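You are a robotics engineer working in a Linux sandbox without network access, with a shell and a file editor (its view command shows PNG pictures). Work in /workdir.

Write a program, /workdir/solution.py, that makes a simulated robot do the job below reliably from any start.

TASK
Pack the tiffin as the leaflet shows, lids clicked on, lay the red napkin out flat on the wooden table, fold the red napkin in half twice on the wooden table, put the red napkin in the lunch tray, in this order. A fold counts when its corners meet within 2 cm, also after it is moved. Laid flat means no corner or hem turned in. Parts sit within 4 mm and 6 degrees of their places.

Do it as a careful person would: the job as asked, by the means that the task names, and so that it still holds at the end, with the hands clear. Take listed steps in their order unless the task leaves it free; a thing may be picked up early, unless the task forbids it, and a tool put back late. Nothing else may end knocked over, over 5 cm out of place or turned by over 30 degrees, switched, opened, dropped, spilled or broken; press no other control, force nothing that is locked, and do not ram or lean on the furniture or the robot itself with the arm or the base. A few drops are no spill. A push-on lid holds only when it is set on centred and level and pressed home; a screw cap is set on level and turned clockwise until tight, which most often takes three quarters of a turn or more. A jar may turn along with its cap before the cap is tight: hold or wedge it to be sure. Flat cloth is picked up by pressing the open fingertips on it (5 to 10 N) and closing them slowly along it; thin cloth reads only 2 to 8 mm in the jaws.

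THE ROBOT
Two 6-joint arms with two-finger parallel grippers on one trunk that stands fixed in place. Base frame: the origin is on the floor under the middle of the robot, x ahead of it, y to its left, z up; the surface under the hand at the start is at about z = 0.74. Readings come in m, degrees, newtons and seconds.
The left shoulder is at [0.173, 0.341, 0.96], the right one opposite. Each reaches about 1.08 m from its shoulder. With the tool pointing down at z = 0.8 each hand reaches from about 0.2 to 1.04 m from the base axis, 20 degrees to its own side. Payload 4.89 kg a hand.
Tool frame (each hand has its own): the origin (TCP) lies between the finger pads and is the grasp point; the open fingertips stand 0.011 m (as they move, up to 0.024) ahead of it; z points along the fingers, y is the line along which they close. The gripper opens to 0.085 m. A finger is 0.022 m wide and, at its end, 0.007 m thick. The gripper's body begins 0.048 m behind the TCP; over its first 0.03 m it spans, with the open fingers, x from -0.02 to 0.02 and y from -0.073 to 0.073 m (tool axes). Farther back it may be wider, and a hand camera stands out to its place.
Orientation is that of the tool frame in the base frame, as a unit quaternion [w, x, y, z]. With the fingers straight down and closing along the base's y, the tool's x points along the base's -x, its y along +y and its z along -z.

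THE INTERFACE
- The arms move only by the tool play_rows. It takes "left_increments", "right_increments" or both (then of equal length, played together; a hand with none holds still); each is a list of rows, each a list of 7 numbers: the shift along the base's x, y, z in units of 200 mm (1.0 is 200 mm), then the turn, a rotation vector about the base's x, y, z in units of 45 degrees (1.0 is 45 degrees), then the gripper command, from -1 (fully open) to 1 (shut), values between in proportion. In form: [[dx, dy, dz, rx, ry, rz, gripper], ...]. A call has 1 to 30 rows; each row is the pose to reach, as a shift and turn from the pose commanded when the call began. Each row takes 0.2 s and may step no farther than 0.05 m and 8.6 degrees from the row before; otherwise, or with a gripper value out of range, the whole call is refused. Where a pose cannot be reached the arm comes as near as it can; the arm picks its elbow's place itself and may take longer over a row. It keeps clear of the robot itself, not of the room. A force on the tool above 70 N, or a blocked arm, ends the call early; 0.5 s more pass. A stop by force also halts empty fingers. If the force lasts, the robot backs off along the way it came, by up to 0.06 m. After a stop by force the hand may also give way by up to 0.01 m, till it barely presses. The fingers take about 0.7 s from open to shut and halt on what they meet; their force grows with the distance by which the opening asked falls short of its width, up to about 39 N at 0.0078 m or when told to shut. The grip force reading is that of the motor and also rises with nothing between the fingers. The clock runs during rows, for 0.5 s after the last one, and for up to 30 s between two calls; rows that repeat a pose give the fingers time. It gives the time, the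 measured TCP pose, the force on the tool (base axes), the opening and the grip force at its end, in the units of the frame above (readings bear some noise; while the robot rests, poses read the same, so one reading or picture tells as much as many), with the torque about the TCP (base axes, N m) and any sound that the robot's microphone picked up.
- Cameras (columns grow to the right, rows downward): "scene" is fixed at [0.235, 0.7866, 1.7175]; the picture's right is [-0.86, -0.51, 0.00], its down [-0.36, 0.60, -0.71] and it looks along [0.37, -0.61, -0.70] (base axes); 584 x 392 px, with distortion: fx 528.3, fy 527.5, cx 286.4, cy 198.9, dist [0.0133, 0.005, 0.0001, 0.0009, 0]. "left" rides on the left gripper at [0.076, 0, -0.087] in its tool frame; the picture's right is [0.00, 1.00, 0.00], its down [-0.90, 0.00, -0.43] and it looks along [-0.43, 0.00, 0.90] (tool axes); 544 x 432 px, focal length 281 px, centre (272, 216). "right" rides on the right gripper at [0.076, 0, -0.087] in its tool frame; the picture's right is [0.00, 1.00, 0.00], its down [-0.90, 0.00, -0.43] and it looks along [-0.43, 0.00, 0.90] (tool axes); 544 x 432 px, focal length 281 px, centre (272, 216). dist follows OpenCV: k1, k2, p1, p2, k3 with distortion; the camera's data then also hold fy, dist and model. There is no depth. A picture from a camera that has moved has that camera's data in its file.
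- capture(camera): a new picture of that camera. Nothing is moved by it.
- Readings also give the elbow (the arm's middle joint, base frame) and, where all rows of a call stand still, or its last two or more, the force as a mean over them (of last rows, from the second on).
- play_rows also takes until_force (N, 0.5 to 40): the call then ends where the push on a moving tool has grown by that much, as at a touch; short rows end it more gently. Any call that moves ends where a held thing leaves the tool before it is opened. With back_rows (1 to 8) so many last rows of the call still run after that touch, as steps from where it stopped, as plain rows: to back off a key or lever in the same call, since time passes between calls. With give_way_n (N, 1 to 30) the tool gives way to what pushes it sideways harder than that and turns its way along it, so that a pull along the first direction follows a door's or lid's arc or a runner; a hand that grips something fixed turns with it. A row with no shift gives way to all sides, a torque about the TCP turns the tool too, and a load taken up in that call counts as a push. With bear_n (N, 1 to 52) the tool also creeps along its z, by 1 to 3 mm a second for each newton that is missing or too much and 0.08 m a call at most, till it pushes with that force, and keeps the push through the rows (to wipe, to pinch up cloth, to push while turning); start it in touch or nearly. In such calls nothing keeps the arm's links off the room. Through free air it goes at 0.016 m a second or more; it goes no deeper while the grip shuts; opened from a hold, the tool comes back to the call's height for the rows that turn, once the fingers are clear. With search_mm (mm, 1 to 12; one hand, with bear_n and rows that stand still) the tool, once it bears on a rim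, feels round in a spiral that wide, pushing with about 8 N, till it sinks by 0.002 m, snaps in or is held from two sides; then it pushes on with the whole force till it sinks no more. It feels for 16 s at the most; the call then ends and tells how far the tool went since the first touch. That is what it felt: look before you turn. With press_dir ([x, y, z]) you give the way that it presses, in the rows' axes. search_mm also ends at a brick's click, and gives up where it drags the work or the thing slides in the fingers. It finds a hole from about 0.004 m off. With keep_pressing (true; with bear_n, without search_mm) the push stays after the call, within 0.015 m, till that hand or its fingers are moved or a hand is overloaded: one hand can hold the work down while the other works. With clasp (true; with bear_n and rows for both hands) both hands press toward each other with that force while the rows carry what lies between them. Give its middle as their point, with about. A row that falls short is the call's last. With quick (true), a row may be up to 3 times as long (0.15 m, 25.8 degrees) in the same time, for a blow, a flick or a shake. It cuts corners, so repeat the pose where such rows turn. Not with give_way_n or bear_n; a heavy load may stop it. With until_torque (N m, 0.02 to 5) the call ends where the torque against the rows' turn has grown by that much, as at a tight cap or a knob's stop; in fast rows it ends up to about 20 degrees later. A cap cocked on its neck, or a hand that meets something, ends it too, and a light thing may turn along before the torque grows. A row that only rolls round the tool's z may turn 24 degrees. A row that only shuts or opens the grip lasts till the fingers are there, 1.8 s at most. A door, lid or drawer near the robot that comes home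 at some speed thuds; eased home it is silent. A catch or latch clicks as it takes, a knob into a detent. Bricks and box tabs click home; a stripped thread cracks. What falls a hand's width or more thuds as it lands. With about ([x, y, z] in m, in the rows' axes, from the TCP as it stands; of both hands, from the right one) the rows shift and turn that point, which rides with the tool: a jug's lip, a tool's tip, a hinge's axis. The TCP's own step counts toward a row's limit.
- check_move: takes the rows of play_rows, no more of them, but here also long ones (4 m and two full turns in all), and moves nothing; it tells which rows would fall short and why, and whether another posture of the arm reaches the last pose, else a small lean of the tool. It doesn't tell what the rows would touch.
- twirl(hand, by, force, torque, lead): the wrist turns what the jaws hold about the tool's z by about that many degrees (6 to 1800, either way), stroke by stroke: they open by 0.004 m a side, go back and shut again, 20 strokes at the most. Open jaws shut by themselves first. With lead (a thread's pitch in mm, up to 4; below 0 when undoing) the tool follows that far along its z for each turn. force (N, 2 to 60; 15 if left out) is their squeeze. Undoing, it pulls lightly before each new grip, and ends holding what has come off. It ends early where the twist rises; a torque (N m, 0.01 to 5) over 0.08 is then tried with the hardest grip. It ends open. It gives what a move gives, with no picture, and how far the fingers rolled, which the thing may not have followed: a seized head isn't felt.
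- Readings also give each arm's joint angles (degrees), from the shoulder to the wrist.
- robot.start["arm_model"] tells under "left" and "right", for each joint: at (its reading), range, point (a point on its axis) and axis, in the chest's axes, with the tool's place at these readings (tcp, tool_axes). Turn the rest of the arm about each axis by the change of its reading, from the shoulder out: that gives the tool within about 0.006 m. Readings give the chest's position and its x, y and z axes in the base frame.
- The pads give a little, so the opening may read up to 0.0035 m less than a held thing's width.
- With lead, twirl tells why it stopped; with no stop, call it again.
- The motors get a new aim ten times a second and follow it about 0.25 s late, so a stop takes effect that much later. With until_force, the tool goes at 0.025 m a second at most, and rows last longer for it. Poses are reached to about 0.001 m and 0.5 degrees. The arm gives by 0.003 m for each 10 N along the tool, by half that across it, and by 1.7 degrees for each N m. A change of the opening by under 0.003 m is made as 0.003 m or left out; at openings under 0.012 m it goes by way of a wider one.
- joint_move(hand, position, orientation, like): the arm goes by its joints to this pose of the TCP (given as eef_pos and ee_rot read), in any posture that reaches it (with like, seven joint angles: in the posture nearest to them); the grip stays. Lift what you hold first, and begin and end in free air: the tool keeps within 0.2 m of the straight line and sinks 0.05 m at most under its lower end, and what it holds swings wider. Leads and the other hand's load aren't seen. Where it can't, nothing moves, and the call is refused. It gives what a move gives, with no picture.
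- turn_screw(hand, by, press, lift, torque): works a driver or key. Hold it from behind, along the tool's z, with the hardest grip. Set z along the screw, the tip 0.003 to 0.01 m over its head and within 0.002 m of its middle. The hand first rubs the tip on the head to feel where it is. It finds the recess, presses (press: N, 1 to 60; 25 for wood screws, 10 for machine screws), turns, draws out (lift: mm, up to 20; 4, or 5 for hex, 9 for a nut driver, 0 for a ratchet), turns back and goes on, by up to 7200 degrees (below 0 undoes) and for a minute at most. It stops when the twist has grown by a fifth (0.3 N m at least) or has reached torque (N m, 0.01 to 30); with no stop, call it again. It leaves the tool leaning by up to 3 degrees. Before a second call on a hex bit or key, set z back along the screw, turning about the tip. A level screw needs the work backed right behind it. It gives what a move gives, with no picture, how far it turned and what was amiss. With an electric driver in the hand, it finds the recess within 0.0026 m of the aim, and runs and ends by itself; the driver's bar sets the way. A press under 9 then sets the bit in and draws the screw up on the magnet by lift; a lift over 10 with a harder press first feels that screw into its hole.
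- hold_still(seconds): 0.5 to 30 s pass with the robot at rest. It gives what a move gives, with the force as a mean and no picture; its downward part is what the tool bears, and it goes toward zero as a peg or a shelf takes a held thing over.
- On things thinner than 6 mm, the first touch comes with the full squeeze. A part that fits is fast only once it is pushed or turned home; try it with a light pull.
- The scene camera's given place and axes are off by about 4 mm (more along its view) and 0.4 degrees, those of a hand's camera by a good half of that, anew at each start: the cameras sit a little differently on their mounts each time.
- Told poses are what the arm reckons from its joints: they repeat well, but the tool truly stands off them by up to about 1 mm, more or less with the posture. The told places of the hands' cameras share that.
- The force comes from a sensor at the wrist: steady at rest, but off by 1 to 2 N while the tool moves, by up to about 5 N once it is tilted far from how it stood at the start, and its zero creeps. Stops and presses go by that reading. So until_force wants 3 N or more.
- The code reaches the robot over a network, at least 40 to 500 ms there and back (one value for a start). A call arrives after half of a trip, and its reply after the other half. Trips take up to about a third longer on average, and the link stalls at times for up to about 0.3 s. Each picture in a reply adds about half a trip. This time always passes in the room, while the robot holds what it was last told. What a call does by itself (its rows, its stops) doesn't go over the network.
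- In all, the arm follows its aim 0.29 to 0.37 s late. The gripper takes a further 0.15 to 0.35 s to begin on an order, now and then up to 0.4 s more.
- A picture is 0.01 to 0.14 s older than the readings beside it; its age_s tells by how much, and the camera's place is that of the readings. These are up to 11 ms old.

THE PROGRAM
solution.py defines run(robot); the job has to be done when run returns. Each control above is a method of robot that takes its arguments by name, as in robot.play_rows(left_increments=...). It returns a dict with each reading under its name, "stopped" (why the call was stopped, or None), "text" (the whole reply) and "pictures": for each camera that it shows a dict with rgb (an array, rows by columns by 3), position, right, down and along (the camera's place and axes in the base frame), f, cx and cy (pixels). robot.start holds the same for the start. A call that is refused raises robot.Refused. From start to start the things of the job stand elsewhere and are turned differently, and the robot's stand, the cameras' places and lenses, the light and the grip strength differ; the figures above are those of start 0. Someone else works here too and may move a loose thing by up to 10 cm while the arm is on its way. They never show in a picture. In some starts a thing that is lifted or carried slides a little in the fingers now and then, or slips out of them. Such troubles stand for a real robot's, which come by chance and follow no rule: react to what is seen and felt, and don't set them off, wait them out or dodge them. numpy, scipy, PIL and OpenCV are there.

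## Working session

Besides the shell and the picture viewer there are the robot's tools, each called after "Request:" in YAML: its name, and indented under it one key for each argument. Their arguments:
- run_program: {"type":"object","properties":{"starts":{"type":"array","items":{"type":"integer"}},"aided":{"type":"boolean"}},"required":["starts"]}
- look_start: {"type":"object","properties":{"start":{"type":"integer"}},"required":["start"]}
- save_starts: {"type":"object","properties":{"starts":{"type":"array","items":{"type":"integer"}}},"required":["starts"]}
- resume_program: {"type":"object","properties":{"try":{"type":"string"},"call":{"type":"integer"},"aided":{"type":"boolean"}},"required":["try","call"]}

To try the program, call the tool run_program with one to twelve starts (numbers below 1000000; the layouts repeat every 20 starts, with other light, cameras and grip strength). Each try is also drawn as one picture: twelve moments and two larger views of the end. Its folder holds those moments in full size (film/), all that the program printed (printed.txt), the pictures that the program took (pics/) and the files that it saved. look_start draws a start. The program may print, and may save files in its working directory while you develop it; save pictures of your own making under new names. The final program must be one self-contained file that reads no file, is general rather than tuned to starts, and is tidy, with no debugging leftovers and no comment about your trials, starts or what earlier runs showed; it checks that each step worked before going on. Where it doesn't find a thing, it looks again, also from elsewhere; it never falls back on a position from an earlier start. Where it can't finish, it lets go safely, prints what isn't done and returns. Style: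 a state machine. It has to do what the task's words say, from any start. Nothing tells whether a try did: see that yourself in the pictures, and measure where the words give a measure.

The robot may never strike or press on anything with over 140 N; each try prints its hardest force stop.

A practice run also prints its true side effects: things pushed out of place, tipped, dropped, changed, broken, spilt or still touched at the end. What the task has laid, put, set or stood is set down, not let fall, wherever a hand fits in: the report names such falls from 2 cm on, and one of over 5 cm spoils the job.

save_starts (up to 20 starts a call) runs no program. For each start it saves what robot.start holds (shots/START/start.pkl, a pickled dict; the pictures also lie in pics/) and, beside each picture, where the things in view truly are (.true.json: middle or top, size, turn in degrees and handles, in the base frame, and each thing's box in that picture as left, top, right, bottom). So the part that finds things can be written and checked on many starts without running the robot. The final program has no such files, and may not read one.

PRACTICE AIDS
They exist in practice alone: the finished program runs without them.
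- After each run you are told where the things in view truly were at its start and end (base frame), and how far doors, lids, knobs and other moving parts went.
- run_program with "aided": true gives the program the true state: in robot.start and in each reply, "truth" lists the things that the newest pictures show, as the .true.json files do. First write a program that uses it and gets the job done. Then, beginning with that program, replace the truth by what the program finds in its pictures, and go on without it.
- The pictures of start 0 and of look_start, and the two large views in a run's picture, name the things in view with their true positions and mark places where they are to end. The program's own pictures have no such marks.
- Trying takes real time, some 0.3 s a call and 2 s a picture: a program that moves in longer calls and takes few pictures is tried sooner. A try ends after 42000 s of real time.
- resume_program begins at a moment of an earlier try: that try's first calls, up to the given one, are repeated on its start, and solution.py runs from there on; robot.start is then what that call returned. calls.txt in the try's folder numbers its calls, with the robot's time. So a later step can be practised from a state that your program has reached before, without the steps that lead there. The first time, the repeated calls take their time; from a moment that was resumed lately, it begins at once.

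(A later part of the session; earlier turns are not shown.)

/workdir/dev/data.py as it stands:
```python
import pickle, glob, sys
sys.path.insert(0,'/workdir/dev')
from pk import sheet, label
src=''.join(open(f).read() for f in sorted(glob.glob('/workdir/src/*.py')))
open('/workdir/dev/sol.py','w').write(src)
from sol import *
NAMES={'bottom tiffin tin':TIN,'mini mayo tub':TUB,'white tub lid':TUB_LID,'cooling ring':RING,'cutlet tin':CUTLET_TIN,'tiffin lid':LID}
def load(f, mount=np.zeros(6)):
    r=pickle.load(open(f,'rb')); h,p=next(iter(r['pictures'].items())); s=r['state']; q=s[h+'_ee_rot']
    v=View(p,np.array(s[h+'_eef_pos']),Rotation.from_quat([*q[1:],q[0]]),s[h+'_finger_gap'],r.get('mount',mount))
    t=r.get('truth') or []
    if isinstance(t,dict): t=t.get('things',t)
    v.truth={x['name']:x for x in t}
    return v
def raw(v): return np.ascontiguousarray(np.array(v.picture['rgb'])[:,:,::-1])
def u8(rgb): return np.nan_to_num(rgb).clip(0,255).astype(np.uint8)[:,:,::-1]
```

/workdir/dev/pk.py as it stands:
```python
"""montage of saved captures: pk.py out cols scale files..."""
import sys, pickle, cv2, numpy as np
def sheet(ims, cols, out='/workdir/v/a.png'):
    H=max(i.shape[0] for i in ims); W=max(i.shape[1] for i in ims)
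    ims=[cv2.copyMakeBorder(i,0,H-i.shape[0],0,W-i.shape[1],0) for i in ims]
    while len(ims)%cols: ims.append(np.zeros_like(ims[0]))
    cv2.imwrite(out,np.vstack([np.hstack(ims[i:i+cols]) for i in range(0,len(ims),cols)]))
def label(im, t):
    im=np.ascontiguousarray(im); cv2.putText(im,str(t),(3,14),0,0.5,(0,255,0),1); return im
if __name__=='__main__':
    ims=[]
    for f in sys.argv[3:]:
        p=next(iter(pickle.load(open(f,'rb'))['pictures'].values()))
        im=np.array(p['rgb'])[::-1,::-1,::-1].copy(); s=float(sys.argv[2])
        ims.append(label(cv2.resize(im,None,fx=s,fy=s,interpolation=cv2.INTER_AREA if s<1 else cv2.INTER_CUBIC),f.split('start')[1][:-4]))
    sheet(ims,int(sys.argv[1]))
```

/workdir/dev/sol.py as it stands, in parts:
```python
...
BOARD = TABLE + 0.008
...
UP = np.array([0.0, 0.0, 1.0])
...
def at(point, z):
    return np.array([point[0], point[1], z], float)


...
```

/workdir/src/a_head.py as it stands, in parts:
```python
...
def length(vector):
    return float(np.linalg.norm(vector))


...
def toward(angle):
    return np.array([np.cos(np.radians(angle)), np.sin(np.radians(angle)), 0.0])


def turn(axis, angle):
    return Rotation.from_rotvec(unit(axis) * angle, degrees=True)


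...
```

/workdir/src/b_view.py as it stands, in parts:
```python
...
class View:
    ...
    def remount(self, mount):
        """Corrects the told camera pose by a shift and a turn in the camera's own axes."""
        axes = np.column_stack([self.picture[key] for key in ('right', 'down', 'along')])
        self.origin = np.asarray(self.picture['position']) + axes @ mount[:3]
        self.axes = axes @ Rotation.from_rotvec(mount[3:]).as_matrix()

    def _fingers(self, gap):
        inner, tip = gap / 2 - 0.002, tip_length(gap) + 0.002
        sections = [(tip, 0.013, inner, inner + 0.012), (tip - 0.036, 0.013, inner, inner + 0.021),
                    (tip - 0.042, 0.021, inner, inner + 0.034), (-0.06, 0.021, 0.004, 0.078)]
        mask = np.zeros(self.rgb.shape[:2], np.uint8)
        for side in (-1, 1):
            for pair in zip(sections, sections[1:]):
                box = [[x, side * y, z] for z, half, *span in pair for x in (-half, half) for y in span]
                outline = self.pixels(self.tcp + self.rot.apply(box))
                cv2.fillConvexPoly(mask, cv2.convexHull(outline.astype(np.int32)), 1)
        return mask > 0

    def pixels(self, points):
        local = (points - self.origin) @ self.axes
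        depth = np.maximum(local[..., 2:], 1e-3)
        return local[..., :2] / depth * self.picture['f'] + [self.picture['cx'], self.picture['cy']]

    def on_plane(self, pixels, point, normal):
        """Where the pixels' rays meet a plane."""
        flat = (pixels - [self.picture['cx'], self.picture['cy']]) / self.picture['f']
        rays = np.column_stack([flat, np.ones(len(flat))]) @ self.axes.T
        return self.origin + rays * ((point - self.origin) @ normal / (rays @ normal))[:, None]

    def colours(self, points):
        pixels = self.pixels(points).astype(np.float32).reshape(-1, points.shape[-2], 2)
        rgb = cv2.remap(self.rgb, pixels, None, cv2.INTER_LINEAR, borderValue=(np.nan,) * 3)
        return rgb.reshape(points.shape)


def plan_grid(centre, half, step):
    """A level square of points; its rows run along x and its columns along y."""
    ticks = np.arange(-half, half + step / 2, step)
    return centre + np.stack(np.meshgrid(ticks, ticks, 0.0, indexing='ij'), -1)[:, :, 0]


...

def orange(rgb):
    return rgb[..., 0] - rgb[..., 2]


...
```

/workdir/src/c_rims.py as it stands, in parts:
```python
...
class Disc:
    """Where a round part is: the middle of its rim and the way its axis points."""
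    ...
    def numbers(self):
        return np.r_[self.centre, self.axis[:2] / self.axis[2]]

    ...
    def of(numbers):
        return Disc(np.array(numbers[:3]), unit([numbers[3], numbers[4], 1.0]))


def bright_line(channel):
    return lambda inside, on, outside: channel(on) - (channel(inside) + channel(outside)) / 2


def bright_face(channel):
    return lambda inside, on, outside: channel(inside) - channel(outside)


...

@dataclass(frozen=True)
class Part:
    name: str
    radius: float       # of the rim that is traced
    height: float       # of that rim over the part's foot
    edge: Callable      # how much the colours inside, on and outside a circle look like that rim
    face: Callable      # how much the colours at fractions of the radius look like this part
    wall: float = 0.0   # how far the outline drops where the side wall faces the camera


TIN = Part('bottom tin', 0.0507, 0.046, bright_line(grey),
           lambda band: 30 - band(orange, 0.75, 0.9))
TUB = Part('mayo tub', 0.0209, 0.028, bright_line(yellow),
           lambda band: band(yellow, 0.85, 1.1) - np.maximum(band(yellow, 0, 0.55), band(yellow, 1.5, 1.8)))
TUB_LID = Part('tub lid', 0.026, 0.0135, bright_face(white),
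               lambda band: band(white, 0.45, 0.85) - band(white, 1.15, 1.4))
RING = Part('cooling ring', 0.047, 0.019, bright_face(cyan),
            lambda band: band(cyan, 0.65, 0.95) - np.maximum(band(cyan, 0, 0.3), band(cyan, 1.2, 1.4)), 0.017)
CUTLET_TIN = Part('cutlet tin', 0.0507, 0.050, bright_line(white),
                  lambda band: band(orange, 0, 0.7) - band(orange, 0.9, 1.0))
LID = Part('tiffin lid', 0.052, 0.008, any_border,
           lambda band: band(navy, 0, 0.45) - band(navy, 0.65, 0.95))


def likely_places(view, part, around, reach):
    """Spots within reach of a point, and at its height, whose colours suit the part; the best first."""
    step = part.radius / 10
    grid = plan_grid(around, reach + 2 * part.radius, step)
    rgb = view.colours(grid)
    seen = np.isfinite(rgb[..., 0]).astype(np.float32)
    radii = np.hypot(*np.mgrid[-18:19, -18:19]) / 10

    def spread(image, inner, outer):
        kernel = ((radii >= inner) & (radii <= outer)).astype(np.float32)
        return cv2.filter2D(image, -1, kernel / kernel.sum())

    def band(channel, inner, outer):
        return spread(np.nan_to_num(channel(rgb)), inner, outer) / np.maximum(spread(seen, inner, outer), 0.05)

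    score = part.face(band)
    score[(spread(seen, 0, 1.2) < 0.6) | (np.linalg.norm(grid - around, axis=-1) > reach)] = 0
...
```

View /workdir/v/a.png

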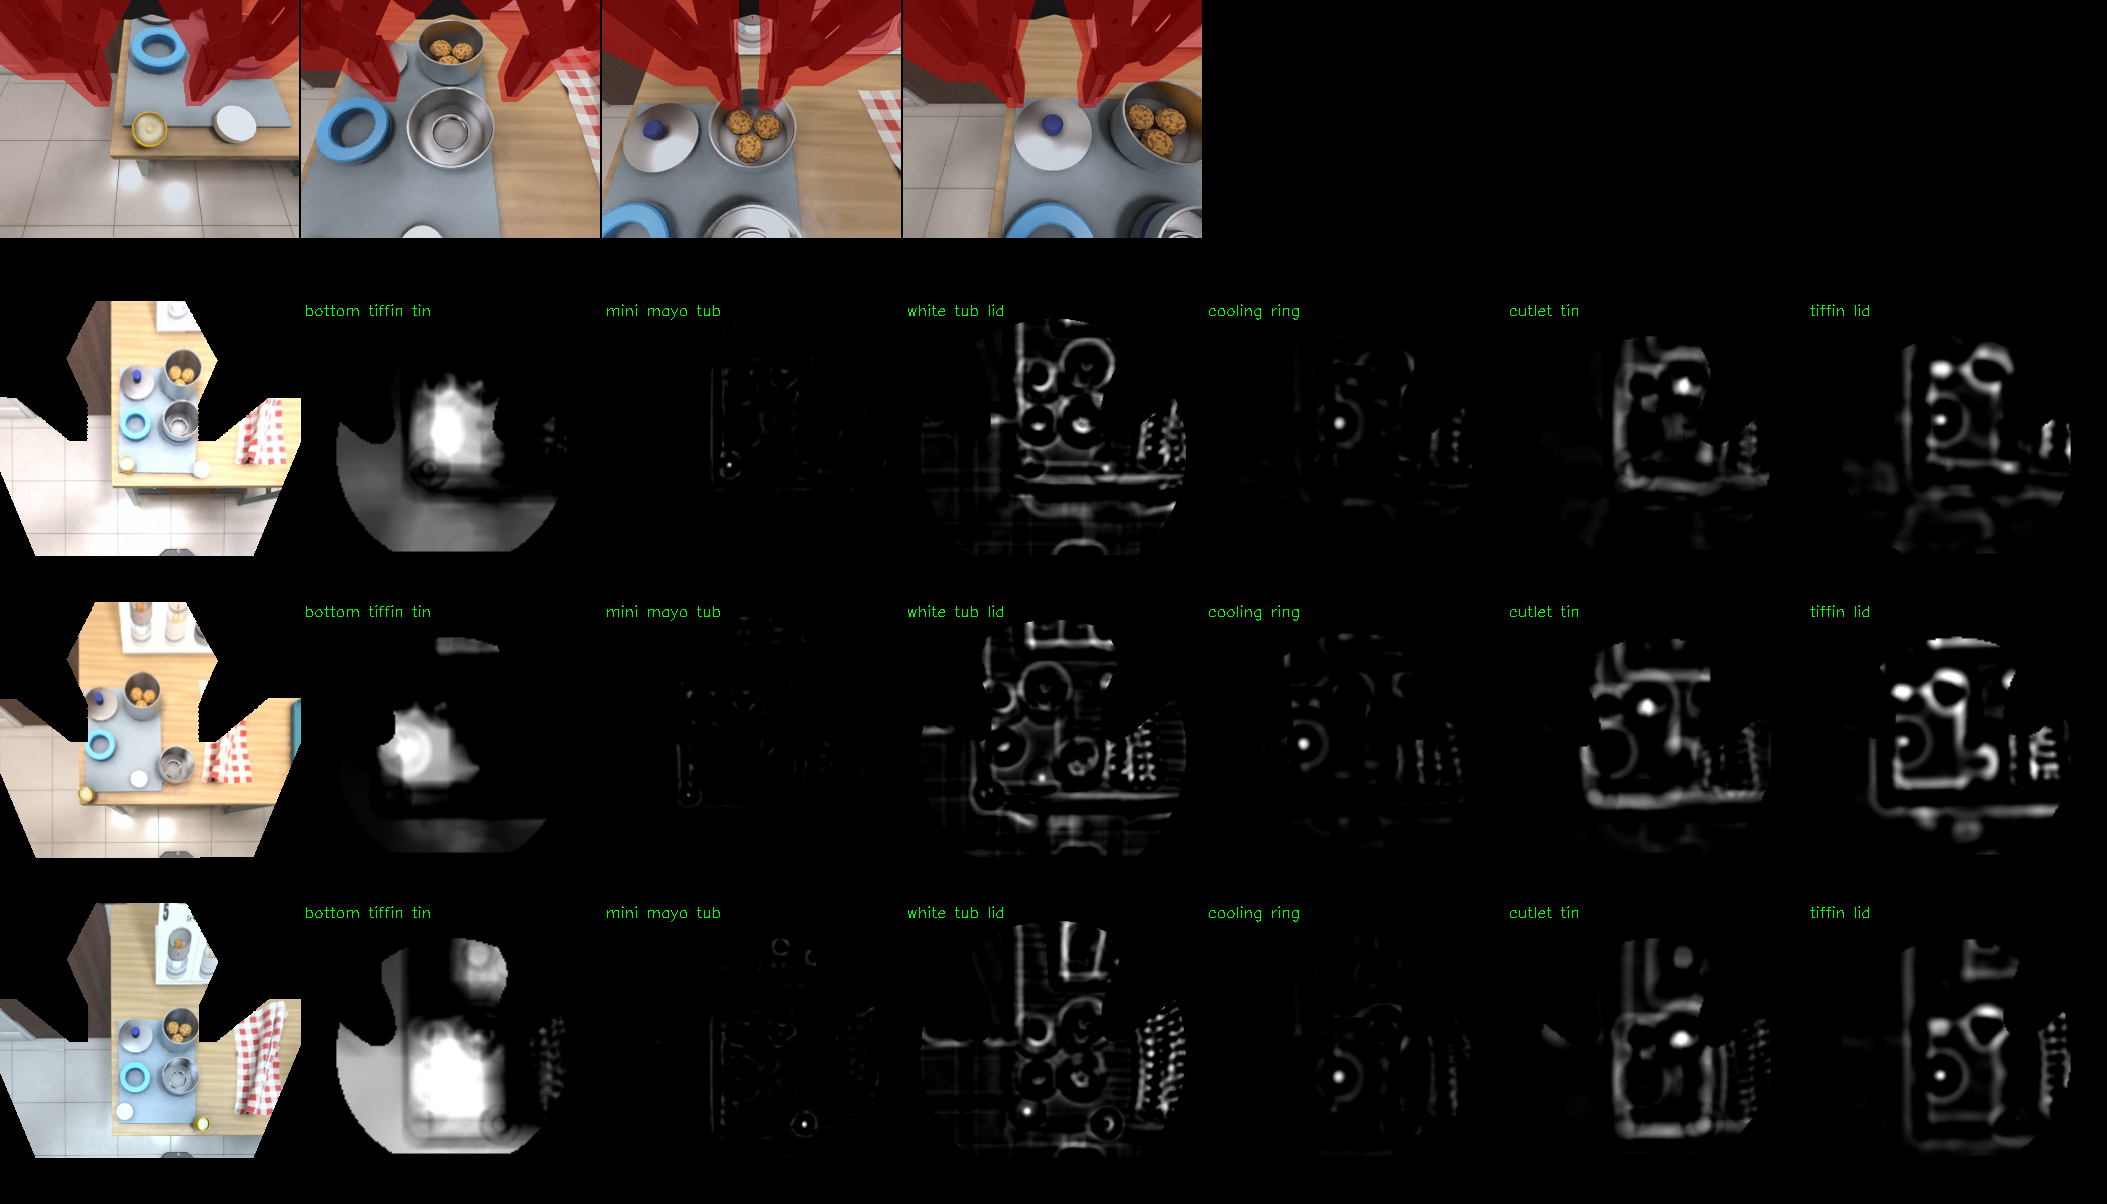

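```bash
cd /workdir && python3 - <<'E'
s=open('src/b_view.py').read()
s=s.replace("""        sections = [(tip, 0.013, inner, inner + 0.012), (tip - 0.036, 0.013, inner, inner + 0.021),
                    (tip - 0.042, 0.021, inner, inner + 0.034), (-0.06, 0.021, 0.004, 0.078)]""",
"""        sections = [(tip, 0.013, inner, inner + 0.011), (tip - 0.036, 0.013, inner, inner + 0.019),
                    (tip - 0.056, 0.020, inner * 0.7, inner + 0.032), (-0.07, 0.020, 0.0, 0.075)]""")
open('src/b_view.py','w').write(s)
s=open('src/c_rims.py').read()
s=s[:s.index('@dataclass(frozen')]+'''@dataclass(frozen=True)
class Part:
    name: str
    radius: float       # of the rim that is traced
    height: float       # of that rim over the part's foot
    edge: Callable      # how much the colours inside, on and outside a circle look like that rim
    suits: Callable     # whether the colours at fractions of the radius are this part's
    lean: float         # the greatest tilt that is looked for
    wall: float = 0.0   # how far the outline drops where the side wall faces the camera


TIN = Part('bottom tin', 0.0507, 0.046, bright_line(white),
           lambda band: band(orange, 0, 0.7) < 40 and band(navy, 0, 0.5, 95) < 30, 12)
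TUB = Part('mayo tub', 0.0209, 0.028, bright_line(yellow),
           lambda band: band(lemon, 0.95, 1.05) > 15 and band(lemon, 0, 0.6) > -15, 30)
TUB_LID = Part('tub lid', 0.026, 0.0135, bright_face(white),
               lambda band: band(white, 0, 0.85, 5) > max(110, 0.7 * band(grey, 0, 0.85, 80))
               and band(lemon, 1.0, 1.15, 70) < 40, 30)
RING = Part('cooling ring', 0.047, 0.019, bright_face(cyan),
            lambda band: band(cyan, 0.7, 0.9, 25) > 35, 18, wall=0.017)
CUTLET_TIN = Part('cutlet tin', 0.0507, 0.050, bright_line(white),
                  lambda band: band(orange, 0, 0.7, 75) > 70, 12)
LID = Part('tiffin lid', 0.052, 0.008, any_border,
           lambda band: band(navy, 0, 0.5, 90) > 30, 12)
EDGE_CONTRAST = 6.0


def rim_points(view, part, disc, count):
    spokes = disc.spokes(count)
    points = disc.centre + part.radius * spokes
    facing = np.sum((view.origin - points) * spokes, -1) > 0
    return points - np.outer(facing * part.wall, disc.axis), spokes


def edge_width(view, point):
    return max(0.0022, 1.8 * length(view.origin - point) / view.picture['f'])


def edge_strength(view, part, points, across):
    return part.edge(view.colours(points - across), view.colours(points), view.colours(points + across))


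def likely_places(view, part, around, reach, most=5):
    """Spots within reach of a point that have rim-like edges all round them, the best first."""
    step = 0.002
    grid = plan_grid(around, reach + part.radius + 0.01, step)
    slack = cv2.getStructuringElement(cv2.MORPH_ELLIPSE, (3, 3))
    plan, width = view.colours(grid), edge_width(view, around)

    def shifted(image, offset):
        matrix = np.float32([[1, 0, -offset[1] / step], [0, 1, -offset[0] / step]])
        return cv2.warpAffine(image, matrix, grid.shape[:2], borderMode=cv2.BORDER_REPLICATE)

    votes = 0
    for spoke in Disc(around, UP).spokes(32):
        strength = part.edge(shifted(plan, -width * spoke), plan, shifted(plan, width * spoke))
        vote = np.nan_to_num(np.clip(strength / (3 * EDGE_CONTRAST), 0, 1), nan=0.25).astype(np.float32)
        votes = votes + shifted(cv2.dilate(vote, slack), part.radius * spoke) / 32
    votes = cv2.GaussianBlur(votes, (0, 0), 0.7) * (np.linalg.norm(grid - around, axis=-1) <= reach)
    peaks = (votes == ndimage.maximum_filter(votes, 11)) & (votes > 0.3)
    spots = (Disc(spot, UP) for spot in grid[peaks][np.argsort(-votes[peaks])])
    return [spot for spot in spots if colours_suit(view, part, spot)][:most]


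def colours_suit(view, part, disc):
    def band(channel, inner, outer, percentile=50):
        radii = part.radius * np.sqrt(np.linspace(inner ** 2, outer ** 2, 6))
        values = channel(view.colours(disc.centre + radii[:, None, None] * disc.spokes(24)))
        return np.nanpercentile(values, percentile) if np.isfinite(values).any() else np.nan
    return bool(part.suits(band))


def rough_pose(views, part, guess, lean, slack=0.005, heights=(0.0,)):
    """Tries shifts and tilts about a guess, and gives the one whose rim lies best on edges."""
    shifts = np.vstack([plan_grid(UP * z, slack, 0.001).reshape(-1, 3) for z in heights])
    axes = [guess.axis] + [turn(toward(way), tilt).apply(guess.axis) for tilt in np.arange(6, lean + 1, 6)
                           for way in np.arange(0, 360, 60 if tilt < 10 else 36)]
    best, best_score = guess, -np.inf
    for axis in axes:
        score = -0.05 * length(axis - guess.axis)
        for view in views:
            points, spokes = rim_points(view, part, Disc(guess.centre, axis), 36)
            strength = edge_strength(view, part, shifts[:, None] + points, edge_width(view, guess.centre) * spokes)
            score = score + np.tanh(np.nan_to_num(strength, nan=EDGE_CONTRAST) / (6 * EDGE_CONTRAST)).mean(-1)
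        if score.max() > best_score:
            best, best_score = Disc(guess.centre + shifts[score.argmax()], axis), score.max()
    return best


def trace(view, part, disc, span=1.5, count=72):
    """The pixels of the rim near where it is expected, their drop along the axis, and how many were looked for."""
    points, spokes = rim_points(view, part, disc, count)
    width = edge_width(view, disc.centre)
    offsets = np.linspace(-span, span, 41) * width
    strength = edge_strength(view, part, points[:, None] + offsets[:, None] * spokes[:, None], width * spokes[:, None])
    seen = np.isfinite(strength).all(-1)
    strength = ndimage.gaussian_filter1d(np.nan_to_num(strength), 6 / span, mode='nearest')
    peak = strength.argmax(-1)
    good = seen & (strength.max(-1) > EDGE_CONTRAST) & (peak > 0) & (peak < len(offsets) - 1)
    found = points + offsets[peak, None] * spokes
    return view.pixels(found[good]), ((disc.centre - points) @ disc.axis)[good], max(seen.sum(), count * 0.55)


def rim_errors(view, part, disc, pixels, drops):
    """By how many pixels traced points miss the rim."""
    points = view.on_plane(pixels, disc.centre - np.outer(drops, disc.axis), disc.axis) + np.outer(drops, disc.axis)
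    on_rim = disc.centre + (points - disc.centre) * (part.radius / np.linalg.norm(points - disc.centre, axis=-1))[:, None]
    sign = np.sign(np.linalg.norm(points - disc.centre, axis=-1) - part.radius)
    return sign * np.linalg.norm(view.pixels(points) - view.pixels(on_rim), axis=-1)


def fit_rim(views, part, disc, prior=None, spread=(1, 1, 0.01, 1, 1)):
    """Fits the rim in all views. Gives its pose and the share of it that lies on edges."""
    expected = (prior or disc).numbers()
    for span in (2.0, 1.0):
        traces = [trace(view, part, disc, span) for view in views]

        def errors(numbers):
            misses = [rim_errors(view, part, Disc.of(numbers), *found[:2]) for view, found in zip(views, traces)]
            soft = [np.arcsinh(np.clip(miss, -2, 2) / 0.4) for miss in misses]
            return np.concatenate(soft + [(numbers - expected) / spread])

        disc = Disc.of(least_squares(errors, disc.numbers(), x_scale=[1, 1, 1, 30, 30], max_nfev=20).x)
    share = min(np.sum(np.abs(rim_errors(view, part, disc, *found[:2])) < 0.9) / found[2]
                for view, found in zip(views, traces))
    return disc, float(share)


def spot(view, part, around, reach):
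    """The part's pose as one picture shows it within reach of a point, or None."""
    best, best_share = None, 0.6
    for place in likely_places(view, part, around, reach):
        disc, share = fit_rim([view], part, rough_pose([view], part, place, part.lean), spread=(1, 1, 0.002, 0.1, 0.1))
        if DEBUG is not None: DEBUG.append((disc, share, colours_suit(view, part, disc)))
        if share > best_share and colours_suit(view, part, disc):
            best, best_share = disc, share
    return best
DEBUG = []


'''
open('src/c_rims.py','w').write(s)
s=open('src/b_view.py').read()
s=s.replace('''def orange(''','''def lemon(rgb):
    """Above zero for yellows, below for wood and browns."""
    return 2.5 * rgb[..., 1] - 1.5 * rgb[..., 0] - rgb[..., 2]


def orange(''')
open('src/b_view.py','w').write(s)
E
cat > dev/t1.py <<'E'
from data import *
import time, sol
for d in sorted(glob.glob('../runs/020*')):
    v=load(d+'/cap_surveyL.pkl'); out=d[-2:]
    for n,p in NAMES.items():
        t=time.time(); sol.DEBUG.clear()
        r=spot(v,p,np.array([0.62,0.27,BOARD+p.height]),0.33)
        c=np.array(v.truth[n]['centre'])
        good=[s for x,s,ok in sol.DEBUG if ok and length((x.centre-c)[:2])<0.02]; bad=[s for x,s,ok in sol.DEBUG if ok and length((x.centre-c)[:2])>=0.02]
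        out+=' | %s %s %.2f/%.2f'%(n[:4],'NONE' if r is None else '%4.0f'%(1000*length((r.centre-c)[:2])),max(good+[0]),max(bad+[0]))
    print(out,'%.1f'%(time.time()-t))
E
cd dev && python3 t1.py
```

```text
23 | bott    3 0.96/0.44 | mini    6 1.00/0.00 | whit    3 1.00/0.78 | cool    5 0.85/0.00 | cutl    3 1.00/0.39 | tiff    4 0.88/0.00 0.4
24 | bott  143 1.00/1.00 | mini    7 1.00/0.00 | whit    7 0.93/0.44 | cool   12 0.89/0.00 | cutl    6 1.00/0.38 | tiff    9 0.83/0.00 0.4
25 | bott    3 1.00/1.00 | mini    5 1.00/0.00 | whit    3 1.00/0.44 | cool    9 1.00/0.00 | cutl    4 1.00/0.33 | tiff    3 0.92/0.00 0.4
26 | bott  133 0.99/1.00 | mini    4 1.00/0.00 | whit    4 1.00/0.43 | cool    3 0.96/0.00 | cutl    6 1.00/0.29 | tiff    6 0.93/0.28 0.4
28 | bott    5 1.00/1.00 | mini    6 1.00/0.00 | whit    3 1.00/0.51 | cool    3 0.89/0.00 | cutl    4 1.00/0.51 | tiff    4 0.86/0.00 0.4
29 | bott    2 0.85/0.46 | mini    2 1.00/0.00 | whit    2 1.00/0.46 | cool    5 0.94/0.00 | cutl    2 1.00/0.36 | tiff    2 0.92/0.33 0.5
30 | bott  226 0.86/1.00 | mini    7 1.00/0.26 | whit    2 1.00/0.49 | cool    6 1.00/0.00 | cutl    3 1.00/0.29 | tiff    1 0.96/0.00 0.4
31 | bott    9 0.90/0.51 | mini    7 1.00/0.00 | whit    8 1.00/0.43 | cool    5 0.93/0.00 | cutl    9 1.00/0.33 | tiff    8 0.90/0.00 0.5
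32 | bott    1 1.00/0.39 | mini    4 1.00/0.00 | whit    1 1.00/0.43 | cool    9 0.96/0.00 | cutl    2 1.00/0.35 | tiff NONE 0.00/0.00 0.4
35 | bott    4 1.00/1.00 | mini    8 1.00/0.42 | whit    5 1.00/0.47 | cool    5 0.97/0.00 | cutl    3 1.00/0.42 | tiff    4 0.86/0.00 0.4
36 | bott  216 0.99/1.00 | mini    3 1.00/0.00 | whit    4 1.00/0.50 | cool    4 0.92/0.00 | cutl    5 1.00/0.00 | tiff    5 0.89/0.33 0.4
39 | bott    2 0.97/0.42 | mini    2 1.00/0.00 | whit    2 1.00/0.36 | cool    3 0.89/0.00 | cutl    2 1.00/0.42 | tiff    2 0.90/0.00 0.4
```

```bash
cd /workdir && cat >> src/c_rims.py <<'E'
def fit_mount(views, part, discs):
    """How the camera sits on the hand, from pictures of one part on the board taken from several sides."""
    traces = [trace(view, part, disc, 1.0) for view, disc in zip(views, discs)]
    spread = np.array([0.003] * 3 + [0.004] * 3)

    def errors(numbers):
        misses = []
        for view, (pixels, drops, _) in zip(views, traces):
            view.remount(numbers[:6])
            misses.append(np.arcsinh(rim_errors(view, part, Disc.of(numbers[6:]), pixels, drops) / 0.4) / 2)
        return np.concatenate(misses + [numbers[:6] / spread, [(numbers[8] - BOARD - part.height) / 0.0005]])

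    start = np.r_[np.zeros(6), np.mean([disc.numbers() for disc in discs], 0)]
    numbers = least_squares(errors, start, x_scale=[1] * 9 + [30, 30]).x
    return numbers[:6], Disc.of(numbers[6:])


E
cat > dev/t2.py <<'E'
from data import *
import time, sol
np.set_printoptions(precision=1,suppress=True,linewidth=200)
M={}
for d in sorted(glob.glob('../runs/020*')):
    vs=[load(d+f'/cap_{n}.pkl') for n in ('calA','calB','cooling_ring')]
    T={}
    for v in vs+[load(d+'/cap_surveyL.pkl')]: T.update(v.truth)
    c=at(T['cooling ring']['centre'],BOARD+RING.height)
    ds=[spot(v,RING,c,0.03) for v in vs]
    m,disc=fit_mount(vs,RING,ds); M[d]=m
    out=f'{d[-2:]} {m*1000} ring {(disc.centre-c)*1000} t{disc.tilt:.1f}'
    for n,p in NAMES.items():
        v=load(d+'/cap_'+n.replace(' ','_')+'.pkl',m)
        c=at(T[n]['centre'],BOARD+p.height)
        r=spot(v,p,c,0.03)
        if r is None: out+=' NONE'; continue
        r,sh=fit_rim([v],p,r)
        e=r.centre-r.axis*p.height/2-c
        out+=f' | {n[:4]} {e[0]*1000:.1f} {e[1]*1000:.1f} {(r.centre[2]-c[2])*1000:.1f} t{r.tilt:.0f}/{T[n]["tilt"]} {sh:.2f}'
    print(out)
pickle.dump(M,open('mounts.pkl','wb'))
E
cd dev && python3 t2.py
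```

```text
23 [ 3.1 -1.3 -5.4 -1.6  1.9  0.5] ring [ 0.4 -0.4 -0.1] t3.9 | bott -1.9 0.3 1.2 t1/0 0.99 | mini -1.0 1.2 -4.7 t21/21 0.96 | whit -1.1 0.2 -3.2 t4/0 1.00 | cool -1.2 0.5 4.3 t9/0 0.82 | cutl -2.0 0.5 0.5 t1/0 1.00 | tiff -1.6 0.4 1.7 t1/0 0.81Traceback (most recent call last):
  File "/workdir/dev/t2.py", line 11, in <module>
    m,disc=fit_mount(vs,RING,ds); M[d]=m
           ~~~~~~~~~^^^^^^^^^^^^
  File "/workdir/dev/sol.py", line 331, in fit_mount
    traces = [trace(view, part, disc, 1.0) for view, disc in zip(views, discs)]
              ~~~~~^^^^^^^^^^^^^^^^^^^^^^^
  File "/workdir/dev/sol.py", line 280, in trace
    points, spokes = rim_points(view, part, disc, count)
                     ~~~~~~~~~~^^^^^^^^^^^^^^^^^^^^^^^^^
  File "/workdir/dev/sol.py", line 217, in rim_points
    spokes = disc.spokes(count)
             ^^^^^^^^^^^
AttributeError: 'NoneType' object has no attribute 'spokes'
```

```bash
cd /workdir/dev && python3 - <<'E'
from data import *
ims=[]
for s in (24,29,31):
  for n in ('calA','calB','cooling_ring'):
    v=load(f'../runs/020_start{s}/cap_{n}.pkl')
    ims.append(cv2.resize(raw(v)[::-1,::-1][150:320,187:357],None,fx=2.2,fy=2.2,interpolation=cv2.INTER_CUBIC))
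  v=load(f'../runs/020_start{s}/cap_calA.pkl'); ims.append(cv2.resize(raw(v)[::-1,::-1],None,fx=.68,fy=.68))
sheet(ims,4)
E
```

```text
(no output)
```

View /workdir/v/a.png

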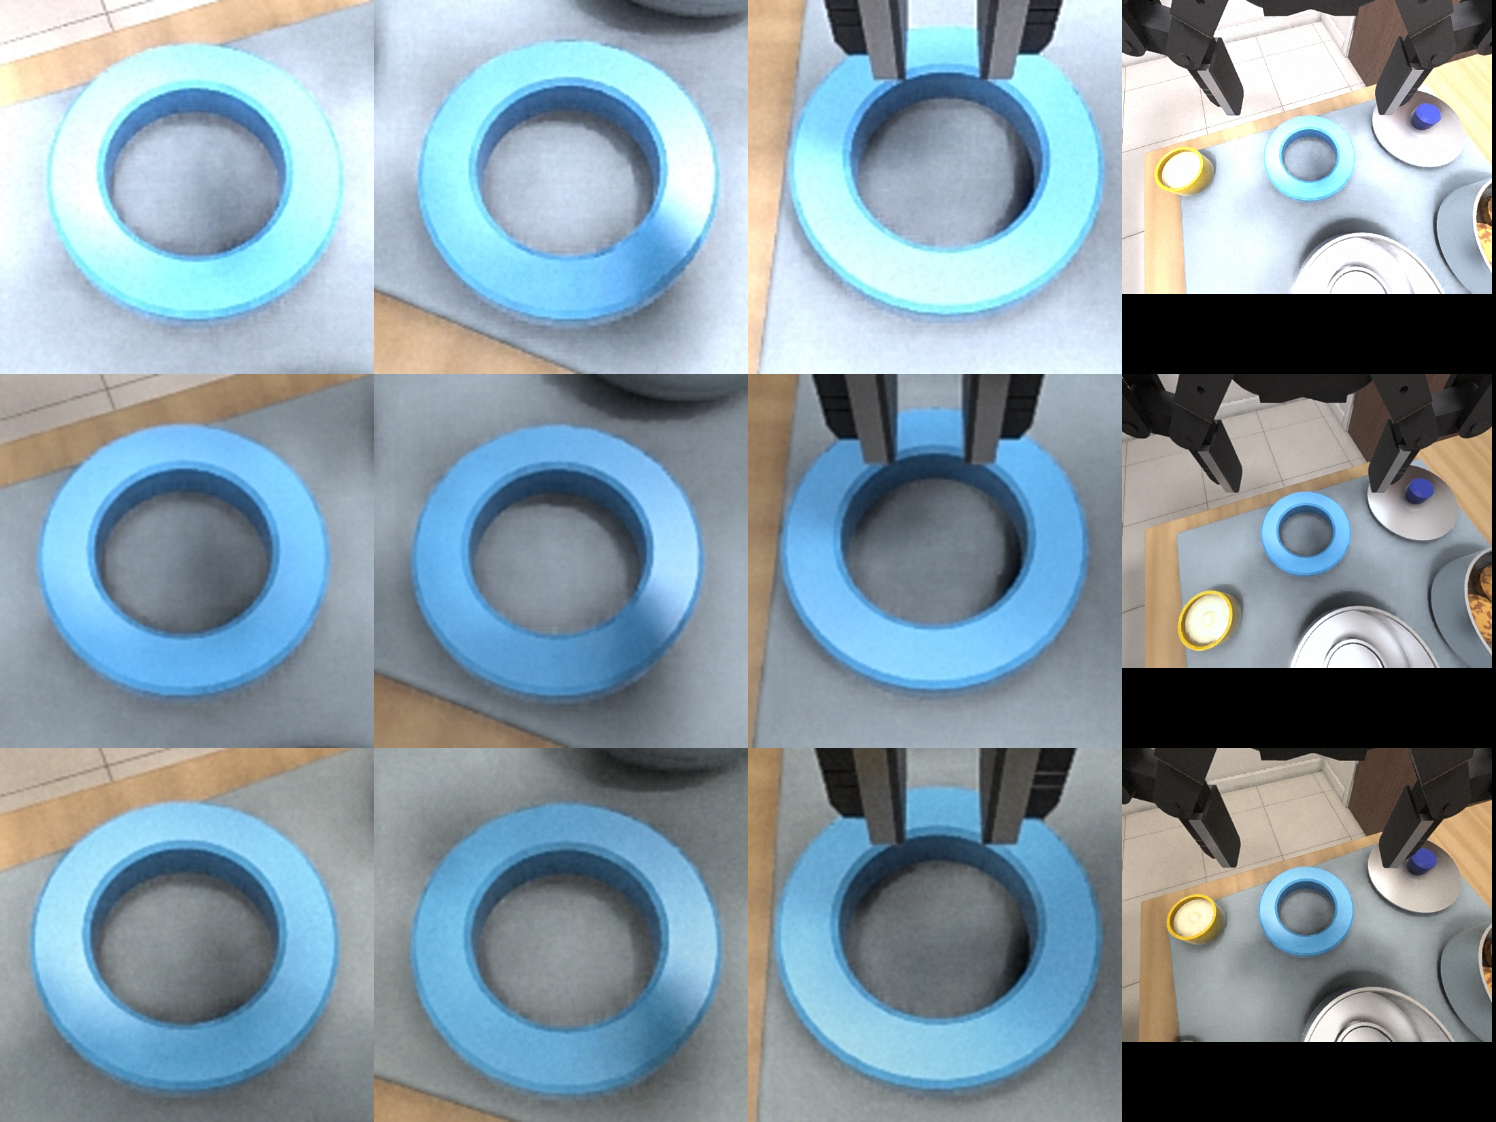

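```bash
cd /workdir && python3 - <<'E'
s=open('src/c_rims.py').read()
s=s.replace("    wall: float = 0.0   # how far the outline drops where the side wall faces the camera\n","")
s=s.replace("band(cyan, 0.7, 0.9, 25) > 35, 18, wall=0.017)","band(cyan, 0.7, 0.95, 75) > 45, 18)")
s=s.replace("band(orange, 0, 0.7) < 40 and","band(orange, 0, 0.8, 75) < 32 and").replace("band(orange, 0, 0.7, 75) > 70","band(orange, 0, 0.8, 75) > 32")
a=s.index('def rim_points'); b=s.index('def edge_width')
s=s[:a]+s[b:]
s=s.replace("""            points, spokes = rim_points(view, part, Disc(guess.centre, axis), 36)
            strength = edge_strength(view, part, shifts[:, None] + points, edge_width(view, guess.centre) * spokes)
""","""            strength = edge_strength(view, part, points, edge_width(view, guess.centre) * spokes)
""").replace("""        score = -0.05 * length""","""        spokes = Disc(guess.centre, axis).spokes(36)
        points = guess.centre + shifts[:, None] + part.radius * spokes
        score = -0.05 * length""")
a=s.index('def trace'); b=s.index('def fit_rim')
s=s[:a]+'''def trace(view, part, disc, span, count=72):
    """The pixels of the rim near where it is expected, and at how many points it was looked for."""
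    spokes, width = disc.spokes(count), edge_width(view, disc.centre)
    radii = part.radius + np.linspace(-span, span, 41) * width
    points = disc.centre + radii[:, None] * spokes[:, None]
    strength = edge_strength(view, part, points, width * spokes[:, None])
    seen = np.isfinite(strength).all(-1)
    strength = ndimage.gaussian_filter1d(np.nan_to_num(strength), 6 / span, mode='nearest')
    peak = strength.argmax(-1)
    good = seen & (strength.max(-1) > EDGE_CONTRAST) & (peak > 0) & (peak < len(radii) - 1)
    return view.pixels(points[good, peak[good]]), max(seen.sum(), count * 0.55)


def rim_errors(view, part, disc, pixels):
    """By how many pixels traced points miss the rim."""
    spokes = view.on_plane(pixels, disc.centre, disc.axis) - disc.centre
    radii = np.linalg.norm(spokes, axis=-1)
    on_rim = view.pixels(disc.centre + spokes * (part.radius / radii)[:, None])
    return np.sign(radii - part.radius) * np.linalg.norm(pixels - on_rim, axis=-1)


'''+s[b:]
s=s.replace("*found[:2]) for view, found in zip(views, traces)]","pixels) for view, (pixels, _) in zip(views, traces)]")
s=s.replace("""*found[:2])) < 0.9) / found[2]
                for view, found in""","""pixels)) < 0.9) / sought
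                for view, (pixels, sought) in""")
s=s.replace("(pixels, drops, _)","(pixels, _)").replace(", pixels, drops)",", pixels)")
open('src/c_rims.py','w').write(s)
s=open('src/b_view.py').read()
s=s.replace("    return rgb[..., 0] - rgb[..., 2]\n","    return rgb[..., 0] - rgb[..., 1]\n")
open('src/b_view.py','w').write(s)
E
cd dev && python3 t2.py; python3 t1.py
```

```text
23 [ 3.1  0.4 -3.2  2.3  2.4  0.8] ring [-0.9  0.6 -0.1] t0.2 | bott -0.2 0.5 -0.3 t0/0 0.99 | mini 0.7 1.4 -6.3 t21/21 0.96 | whit 0.7 0.4 -4.7 t4/0 1.00 | cool -0.9 0.6 -0.6 t0/0 0.85 | cutl -0.3 0.7 -1.0 t1/0 1.00 | tiff 0.1 0.6 0.2 t0/0 0.81
24 [ 2.5 -1.7  1.9 -0.   3.5  1.1] ring [ 0.1 -0.8  0.1] t0.3 | bott 0.8 -1.1 -1.8 t1/0 0.97 | mini 2.2 -0.5 -5.4 t1/0 1.00 | whit 2.4 -0.6 -8.7 t9/10 0.93 | cool 0.3 -0.6 -0.4 t1/0 0.93 | cutl 0.3 -1.0 -1.8 t1/0 0.98 | tiff 1.3 -0.5 -1.3 t1/0 0.74
25 [ 1.9  1.9 -0.5  2.3  1.5  0.3] ring [-0.   0.2 -0. ] t0.8 | bott 0.3 -0.1 0.2 t0/0 0.96 | mini 1.8 1.0 -6.7 t18/18 1.00 | whit 1.0 0.5 -3.6 t4/0 1.00 | cool 0.1 0.3 -0.0 t1/0 0.89 | cutl 0.2 -0.6 -0.2 t1/0 0.96 | tiff 0.7 -0.0 0.7 t0/0 0.82
26 [-1.   2.4  0.3 -1.1  1.9  1. ] ring [-0.4  0.5 -0. ] t0.3 | bott 0.2 0.1 -0.2 t0/0 0.93 | mini 1.5 0.6 -4.1 t1/0 1.00 | whit 0.8 0.9 -6.4 t11/12 1.00 | cool -0.3 0.7 0.1 t0/0 0.91 | cutl -0.6 0.3 -0.2 t2/0 0.98 | tiff 0.1 0.5 0.5 t0/0 0.81
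28 [2.  1.9 2.8 1.6 1.8 0.5] ring [-0.5  0.1  0. ] t0.6 | bott 0.1 -0.4 0.2 t0/0 0.94 | mini 1.8 0.6 -6.7 t17/17 1.00 | whit 1.6 0.4 -7.2 t9/10 1.00 | cool -0.5 0.2 0.2 t0/0 0.89 | cutl -0.4 -0.7 -0.3 t2/0 0.98 | tiff 0.2 0.1 0.3 t1/0 0.78
29 [ 0.3  0.7 -4.7  1.2  0.6  0.3] ring [-0.3  0.4 -0.1] t0.3 | bott 0.0 -0.1 0.1 t0/0 1.00 | mini 1.2 0.7 -3.8 t1/0 1.00 | whit 0.8 -0.0 -6.7 t10/10 1.00 | cool 0.1 0.2 -0.9 t1/0 0.86 | cutl -0.2 -0.2 0.0 t1/0 1.00 | tiff 0.2 0.1 0.3 t1/0 0.85
30 [ 1.5 -0.2 -1.5  2.   1.8  0.7] ring [-0.8  0.5 -0. ] t0.2 | bott -0.6 0.3 -3.4 t5/6 0.93 | mini 1.2 0.8 -6.9 t18/19 1.00 | whit 0.9 0.5 -3.9 t2/0 0.99 | cool -0.7 0.5 -0.5 t1/0 0.86 | cutl -0.7 0.0 -0.2 t1/0 0.95 | tiff -0.3 0.7 1.0 t1/0 0.74
31 [2.1 3.6 6.5 0.7 3.5 1.3] ring [-1.3  1.   0.1] t0.3 | bott 0.0 0.7 0.2 t0/0 0.94 | mini 0.5 0.5 -3.4 t1/0 1.00 | whit 1.1 0.4 -3.9 t16/18 1.00 | cool -1.5 1.3 0.4 t0/0 0.86 | cutl -1.2 0.9 0.4 t2/0 0.95 | tiff -0.9 0.8 1.2 t1/0 0.78
32 [ 0.1 -0.1  1.5  0.7  0.8  0.4] ring [-0.5  0.5  0. ] t0.4 | bott 0.1 0.4 -0.7 t0/0 0.96 | mini 1.2 1.5 -6.8 t17/19 1.00 | whit 1.7 0.4 -5.0 t3/0 0.96 | cool -0.4 0.6 -0.5 t1/0 0.89 | cutl 0.2 0.3 -0.9 t0/0 0.91 | tiff 0.5 0.6 -0.0 t0/0 0.81
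35 [ 3.   0.8 -1.3  0.3  4.   1.6] ring [-0.1  0.2 -0. ] t0.5 | bott 0.3 -0.3 0.4 t0/0 1.00 | mini 1.1 0.8 -6.1 t16/16 1.00 | whit 1.1 0.0 -3.7 t1/0 0.97 | cool 0.0 0.3 -0.3 t1/0 0.88 | cutl 0.2 -0.7 0.1 t1/0 0.98 | tiff 0.5 0.2 0.6 t0/0 0.83
36 [ 0.6  1.6  1.7 -0.   0.8  0.2] ring [-0.5  1.2  0. ] t0.2 | bott 0.1 1.2 -0.0 t0/0 0.96 | mini 0.7 1.1 -3.5 t1/0 1.00 | whit 1.5 1.1 -5.8 t6/0 1.00 | cool -0.5 1.3 0.2 t0/0 0.91 | cutl -0.6 0.9 -0.8 t2/0 0.95 | tiff -0.1 1.8 1.4 t2/0 0.73
39 [0.2 1.6 1.1 1.2 2.9 0.9] ring [ 0.7 -0.1  0. ] t0.6 | bott 0.6 -0.8 0.2 t0/0 0.97 | mini 2.1 0.1 -4.1 t1/0 1.00 | whit 2.3 0.0 -6.5 t10/11 1.00 | cool 0.5 0.1 0.2 t0/0 0.94 | cutl -0.1 -0.8 -0.0 t1/0 0.93 | tiff 0.8 -0.2 1.4 t1/0 0.82
23 | bott    3 0.96/0.43 | mini    6 1.00/0.00 | whit    3 1.00/0.79 | cool    4 0.88/0.00 | cutl    3 1.00/0.43 | tiff    4 0.88/0.00 0.4
24 | bott    7 1.00/0.46 | mini    7 1.00/0.00 | whit    7 0.93/0.44 | cool    7 0.86/0.17 | cutl    6 1.00/0.35 | tiff    9 0.83/0.00 0.4
25 | bott    3 1.00/0.55 | mini    5 1.00/0.00 | whit    3 1.00/0.44 | cool    2 1.00/0.33 | cutl    4 1.00/0.46 | tiff    3 0.92/0.00 0.5
26 | bott    5 0.99/0.51 | mini    4 1.00/0.00 | whit    4 1.00/0.42 | cool    6 0.94/0.00 | cutl    6 1.00/0.36 | tiff    6 0.93/0.28 0.4
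28 | bott    5 1.00/0.43 | mini    6 1.00/0.00 | whit    3 1.00/0.51 | cool    5 0.88/0.00 | cutl    4 1.00/0.51 | tiff    4 0.86/0.00 0.4
29 | bott    2 0.85/0.46 | mini    2 1.00/0.00 | whit    2 1.00/0.44 | cool    3 0.96/0.00 | cutl    2 1.00/0.36 | tiff    2 0.92/0.33 0.4
30 | bott    3 0.86/0.48 | mini    7 1.00/0.26 | whit    2 1.00/0.49 | cool    3 0.97/0.35 | cutl    3 1.00/0.35 | tiff    1 0.96/0.00 0.5
31 | bott    9 0.90/0.51 | mini    7 1.00/0.00 | whit    8 1.00/0.42 | cool    9 0.89/0.00 | cutl    9 1.00/0.42 | tiff    8 0.90/0.00 0.5
32 | bott    2 1.00/0.59 | mini    4 1.00/0.00 | whit    1 1.00/0.43 | cool    1 0.96/0.24 | cutl    2 1.00/0.43 | tiff NONE 0.00/0.00 0.4
35 | bott    4 1.00/1.00 | mini    8 1.00/0.42 | whit    5 1.00/0.44 | cool    5 0.94/0.00 | cutl NONE 0.00/0.41 | tiff    4 0.86/0.00 0.4
36 | bott    4 0.99/0.38 | mini    3 1.00/0.00 | whit    4 1.00/0.50 | cool    5 0.88/0.00 | cutl    5 1.00/0.45 | tiff    5 0.89/0.33 0.5
39 | bott    2 0.97/0.46 | mini    2 1.00/0.00 | whit    2 1.00/0.36 | cool    3 0.89/0.00 | cutl    2 1.00/0.42 | tiff    2 0.90/0.00 0.4
```

```bash
cd /workdir/dev && python3 - <<'E'
from data import *
np.set_printoptions(precision=2,suppress=True,linewidth=220)
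for d in sorted(glob.glob('../runs/020*')):
    out=d[-2:]
    for n in ('surveyL','calA','cutlet_tin','white_tub_lid','tiffin_lid','surveyR','napkin'):
        v=load(d+f'/cap_{n}.pkl'); c=v.rgb[np.isfinite(v.rgb[...,0])]
        r,g,b=c.T
        m=(r>120)&(r<245)&(b<0.78*r)&(b>0.35*r)&(g>0.65*r)&(g<r)&(b<0.85*g)
        out+=f' | {np.median(c[m,1:]/c[m,:1],0)} {m.mean():.2f}'
        if n in('surveyL','tiffin_lid'):
            t=v.truth['cooling ring']['centre']; q=np.nanmedian(v.colours(plan_grid(at(t,BOARD)+[0.065,-0.06,0],0.01,0.002)).reshape(-1,3),0); out+=f' B{q[1:]/q[0]}'
    print(out)
E
```

```text
23 | [0.8  0.59] 0.24 B[1.02 1.04] | [0.79 0.57] 0.13 | [0.79 0.57] 0.40 | [0.8 0.6] 0.23 | [0.79 0.57] 0.18 B[1.01 1.02] | [0.8  0.59] 0.37 | [0.79 0.57] 0.19
24 | [0.84 0.66] 0.02 B[1.08 1.12] | [0.85 0.66] 0.02 | [0.83 0.66] 0.33 | [0.84 0.68] 0.07 | [0.76 0.51] 0.05 B[1.08 1.14] | [0.88 0.71] 0.02 | [0.86 0.67] 0.11
25 | [0.83 0.63] 0.20 B[1.07 1.15] | [0.82 0.61] 0.11 | [0.82 0.62] 0.39 | [0.83 0.64] 0.24 | [0.82 0.61] 0.17 B[1.07 1.13] | [0.78 0.56] 0.28 | [0.78 0.55] 0.40
26 | [0.84 0.63] 0.25 B[1.08 1.13] | [0.83 0.61] 0.13 | [0.83 0.62] 0.41 | [0.84 0.64] 0.35 | [0.83 0.62] 0.20 B[1.07 1.11] | [0.82 0.6 ] 0.30 | [0.82 0.6 ] 0.48
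28 | [0.8  0.59] 0.15 B[1.03 1.05] | [0.8  0.58] 0.10 | [0.79 0.58] 0.41 | [0.8 0.6] 0.35 | [0.79 0.57] 0.19 B[1.02 1.04] | [0.81 0.59] 0.35 | [0.81 0.6 ] 0.47
29 | [0.84 0.64] 0.38 B[1.08 1.16] | [0.83 0.62] 0.15 | [0.83 0.63] 0.39 | [0.84 0.65] 0.28 | [0.83 0.62] 0.18 B[1.08 1.15] | [0.79 0.58] 0.32 | [0.79 0.58] 0.50
30 | [0.82 0.63] 0.07 B[1.05 1.09] | [0.81 0.6 ] 0.07 | [0.81 0.59] 0.10 | [0.83 0.64] 0.23 | [0.81 0.6 ] 0.06 B[1.04 1.07] | [0.84 0.65] 0.26 | [0.83 0.63] 0.45
31 | [0.81 0.58] 0.29 B[1.05 1.06] | [0.81 0.57] 0.13 | [0.81 0.58] 0.42 | [0.82 0.6 ] 0.26 | [0.8  0.57] 0.18 B[1.05 1.05] | [0.81 0.59] 0.42 | [0.81 0.59] 0.49
32 | [0.81 0.64] 0.26 B[1.05 1.14] | [0.82 0.64] 0.05 | [0.81 0.63] 0.37 | [0.82 0.67] 0.06 | [0.81 0.63] 0.20 B[1.05 1.13] | [0.81 0.62] 0.15 | [0.82 0.63] 0.49
35 | [0.92 0.75] 0.13 B[1.2  1.37] | [0.93 0.75] 0.10 | [0.92 0.75] 0.28 | [0.93 0.77] 0.03 | [0.92 0.75] 0.16 B[1.2  1.36] | [0.81 0.61] 0.37 | [0.81 0.62] 0.49
36 | [0.88 0.69] 0.17 B[1.14 1.24] | [0.88 0.68] 0.10 | [0.88 0.69] 0.39 | [0.89 0.72] 0.16 | [0.88 0.68] 0.19 B[1.13 1.23] | [0.85 0.66] 0.30 | [0.84 0.65] 0.48
39 | [0.82 0.66] 0.20 B[1.07 1.19] | [0.82 0.66] 0.10 | [0.82 0.66] 0.37 | [0.83 0.67] 0.25 | [0.82 0.65] 0.18 B[1.06 1.18] | [0.84 0.68] 0.30 | [0.84 0.67] 0.41
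```

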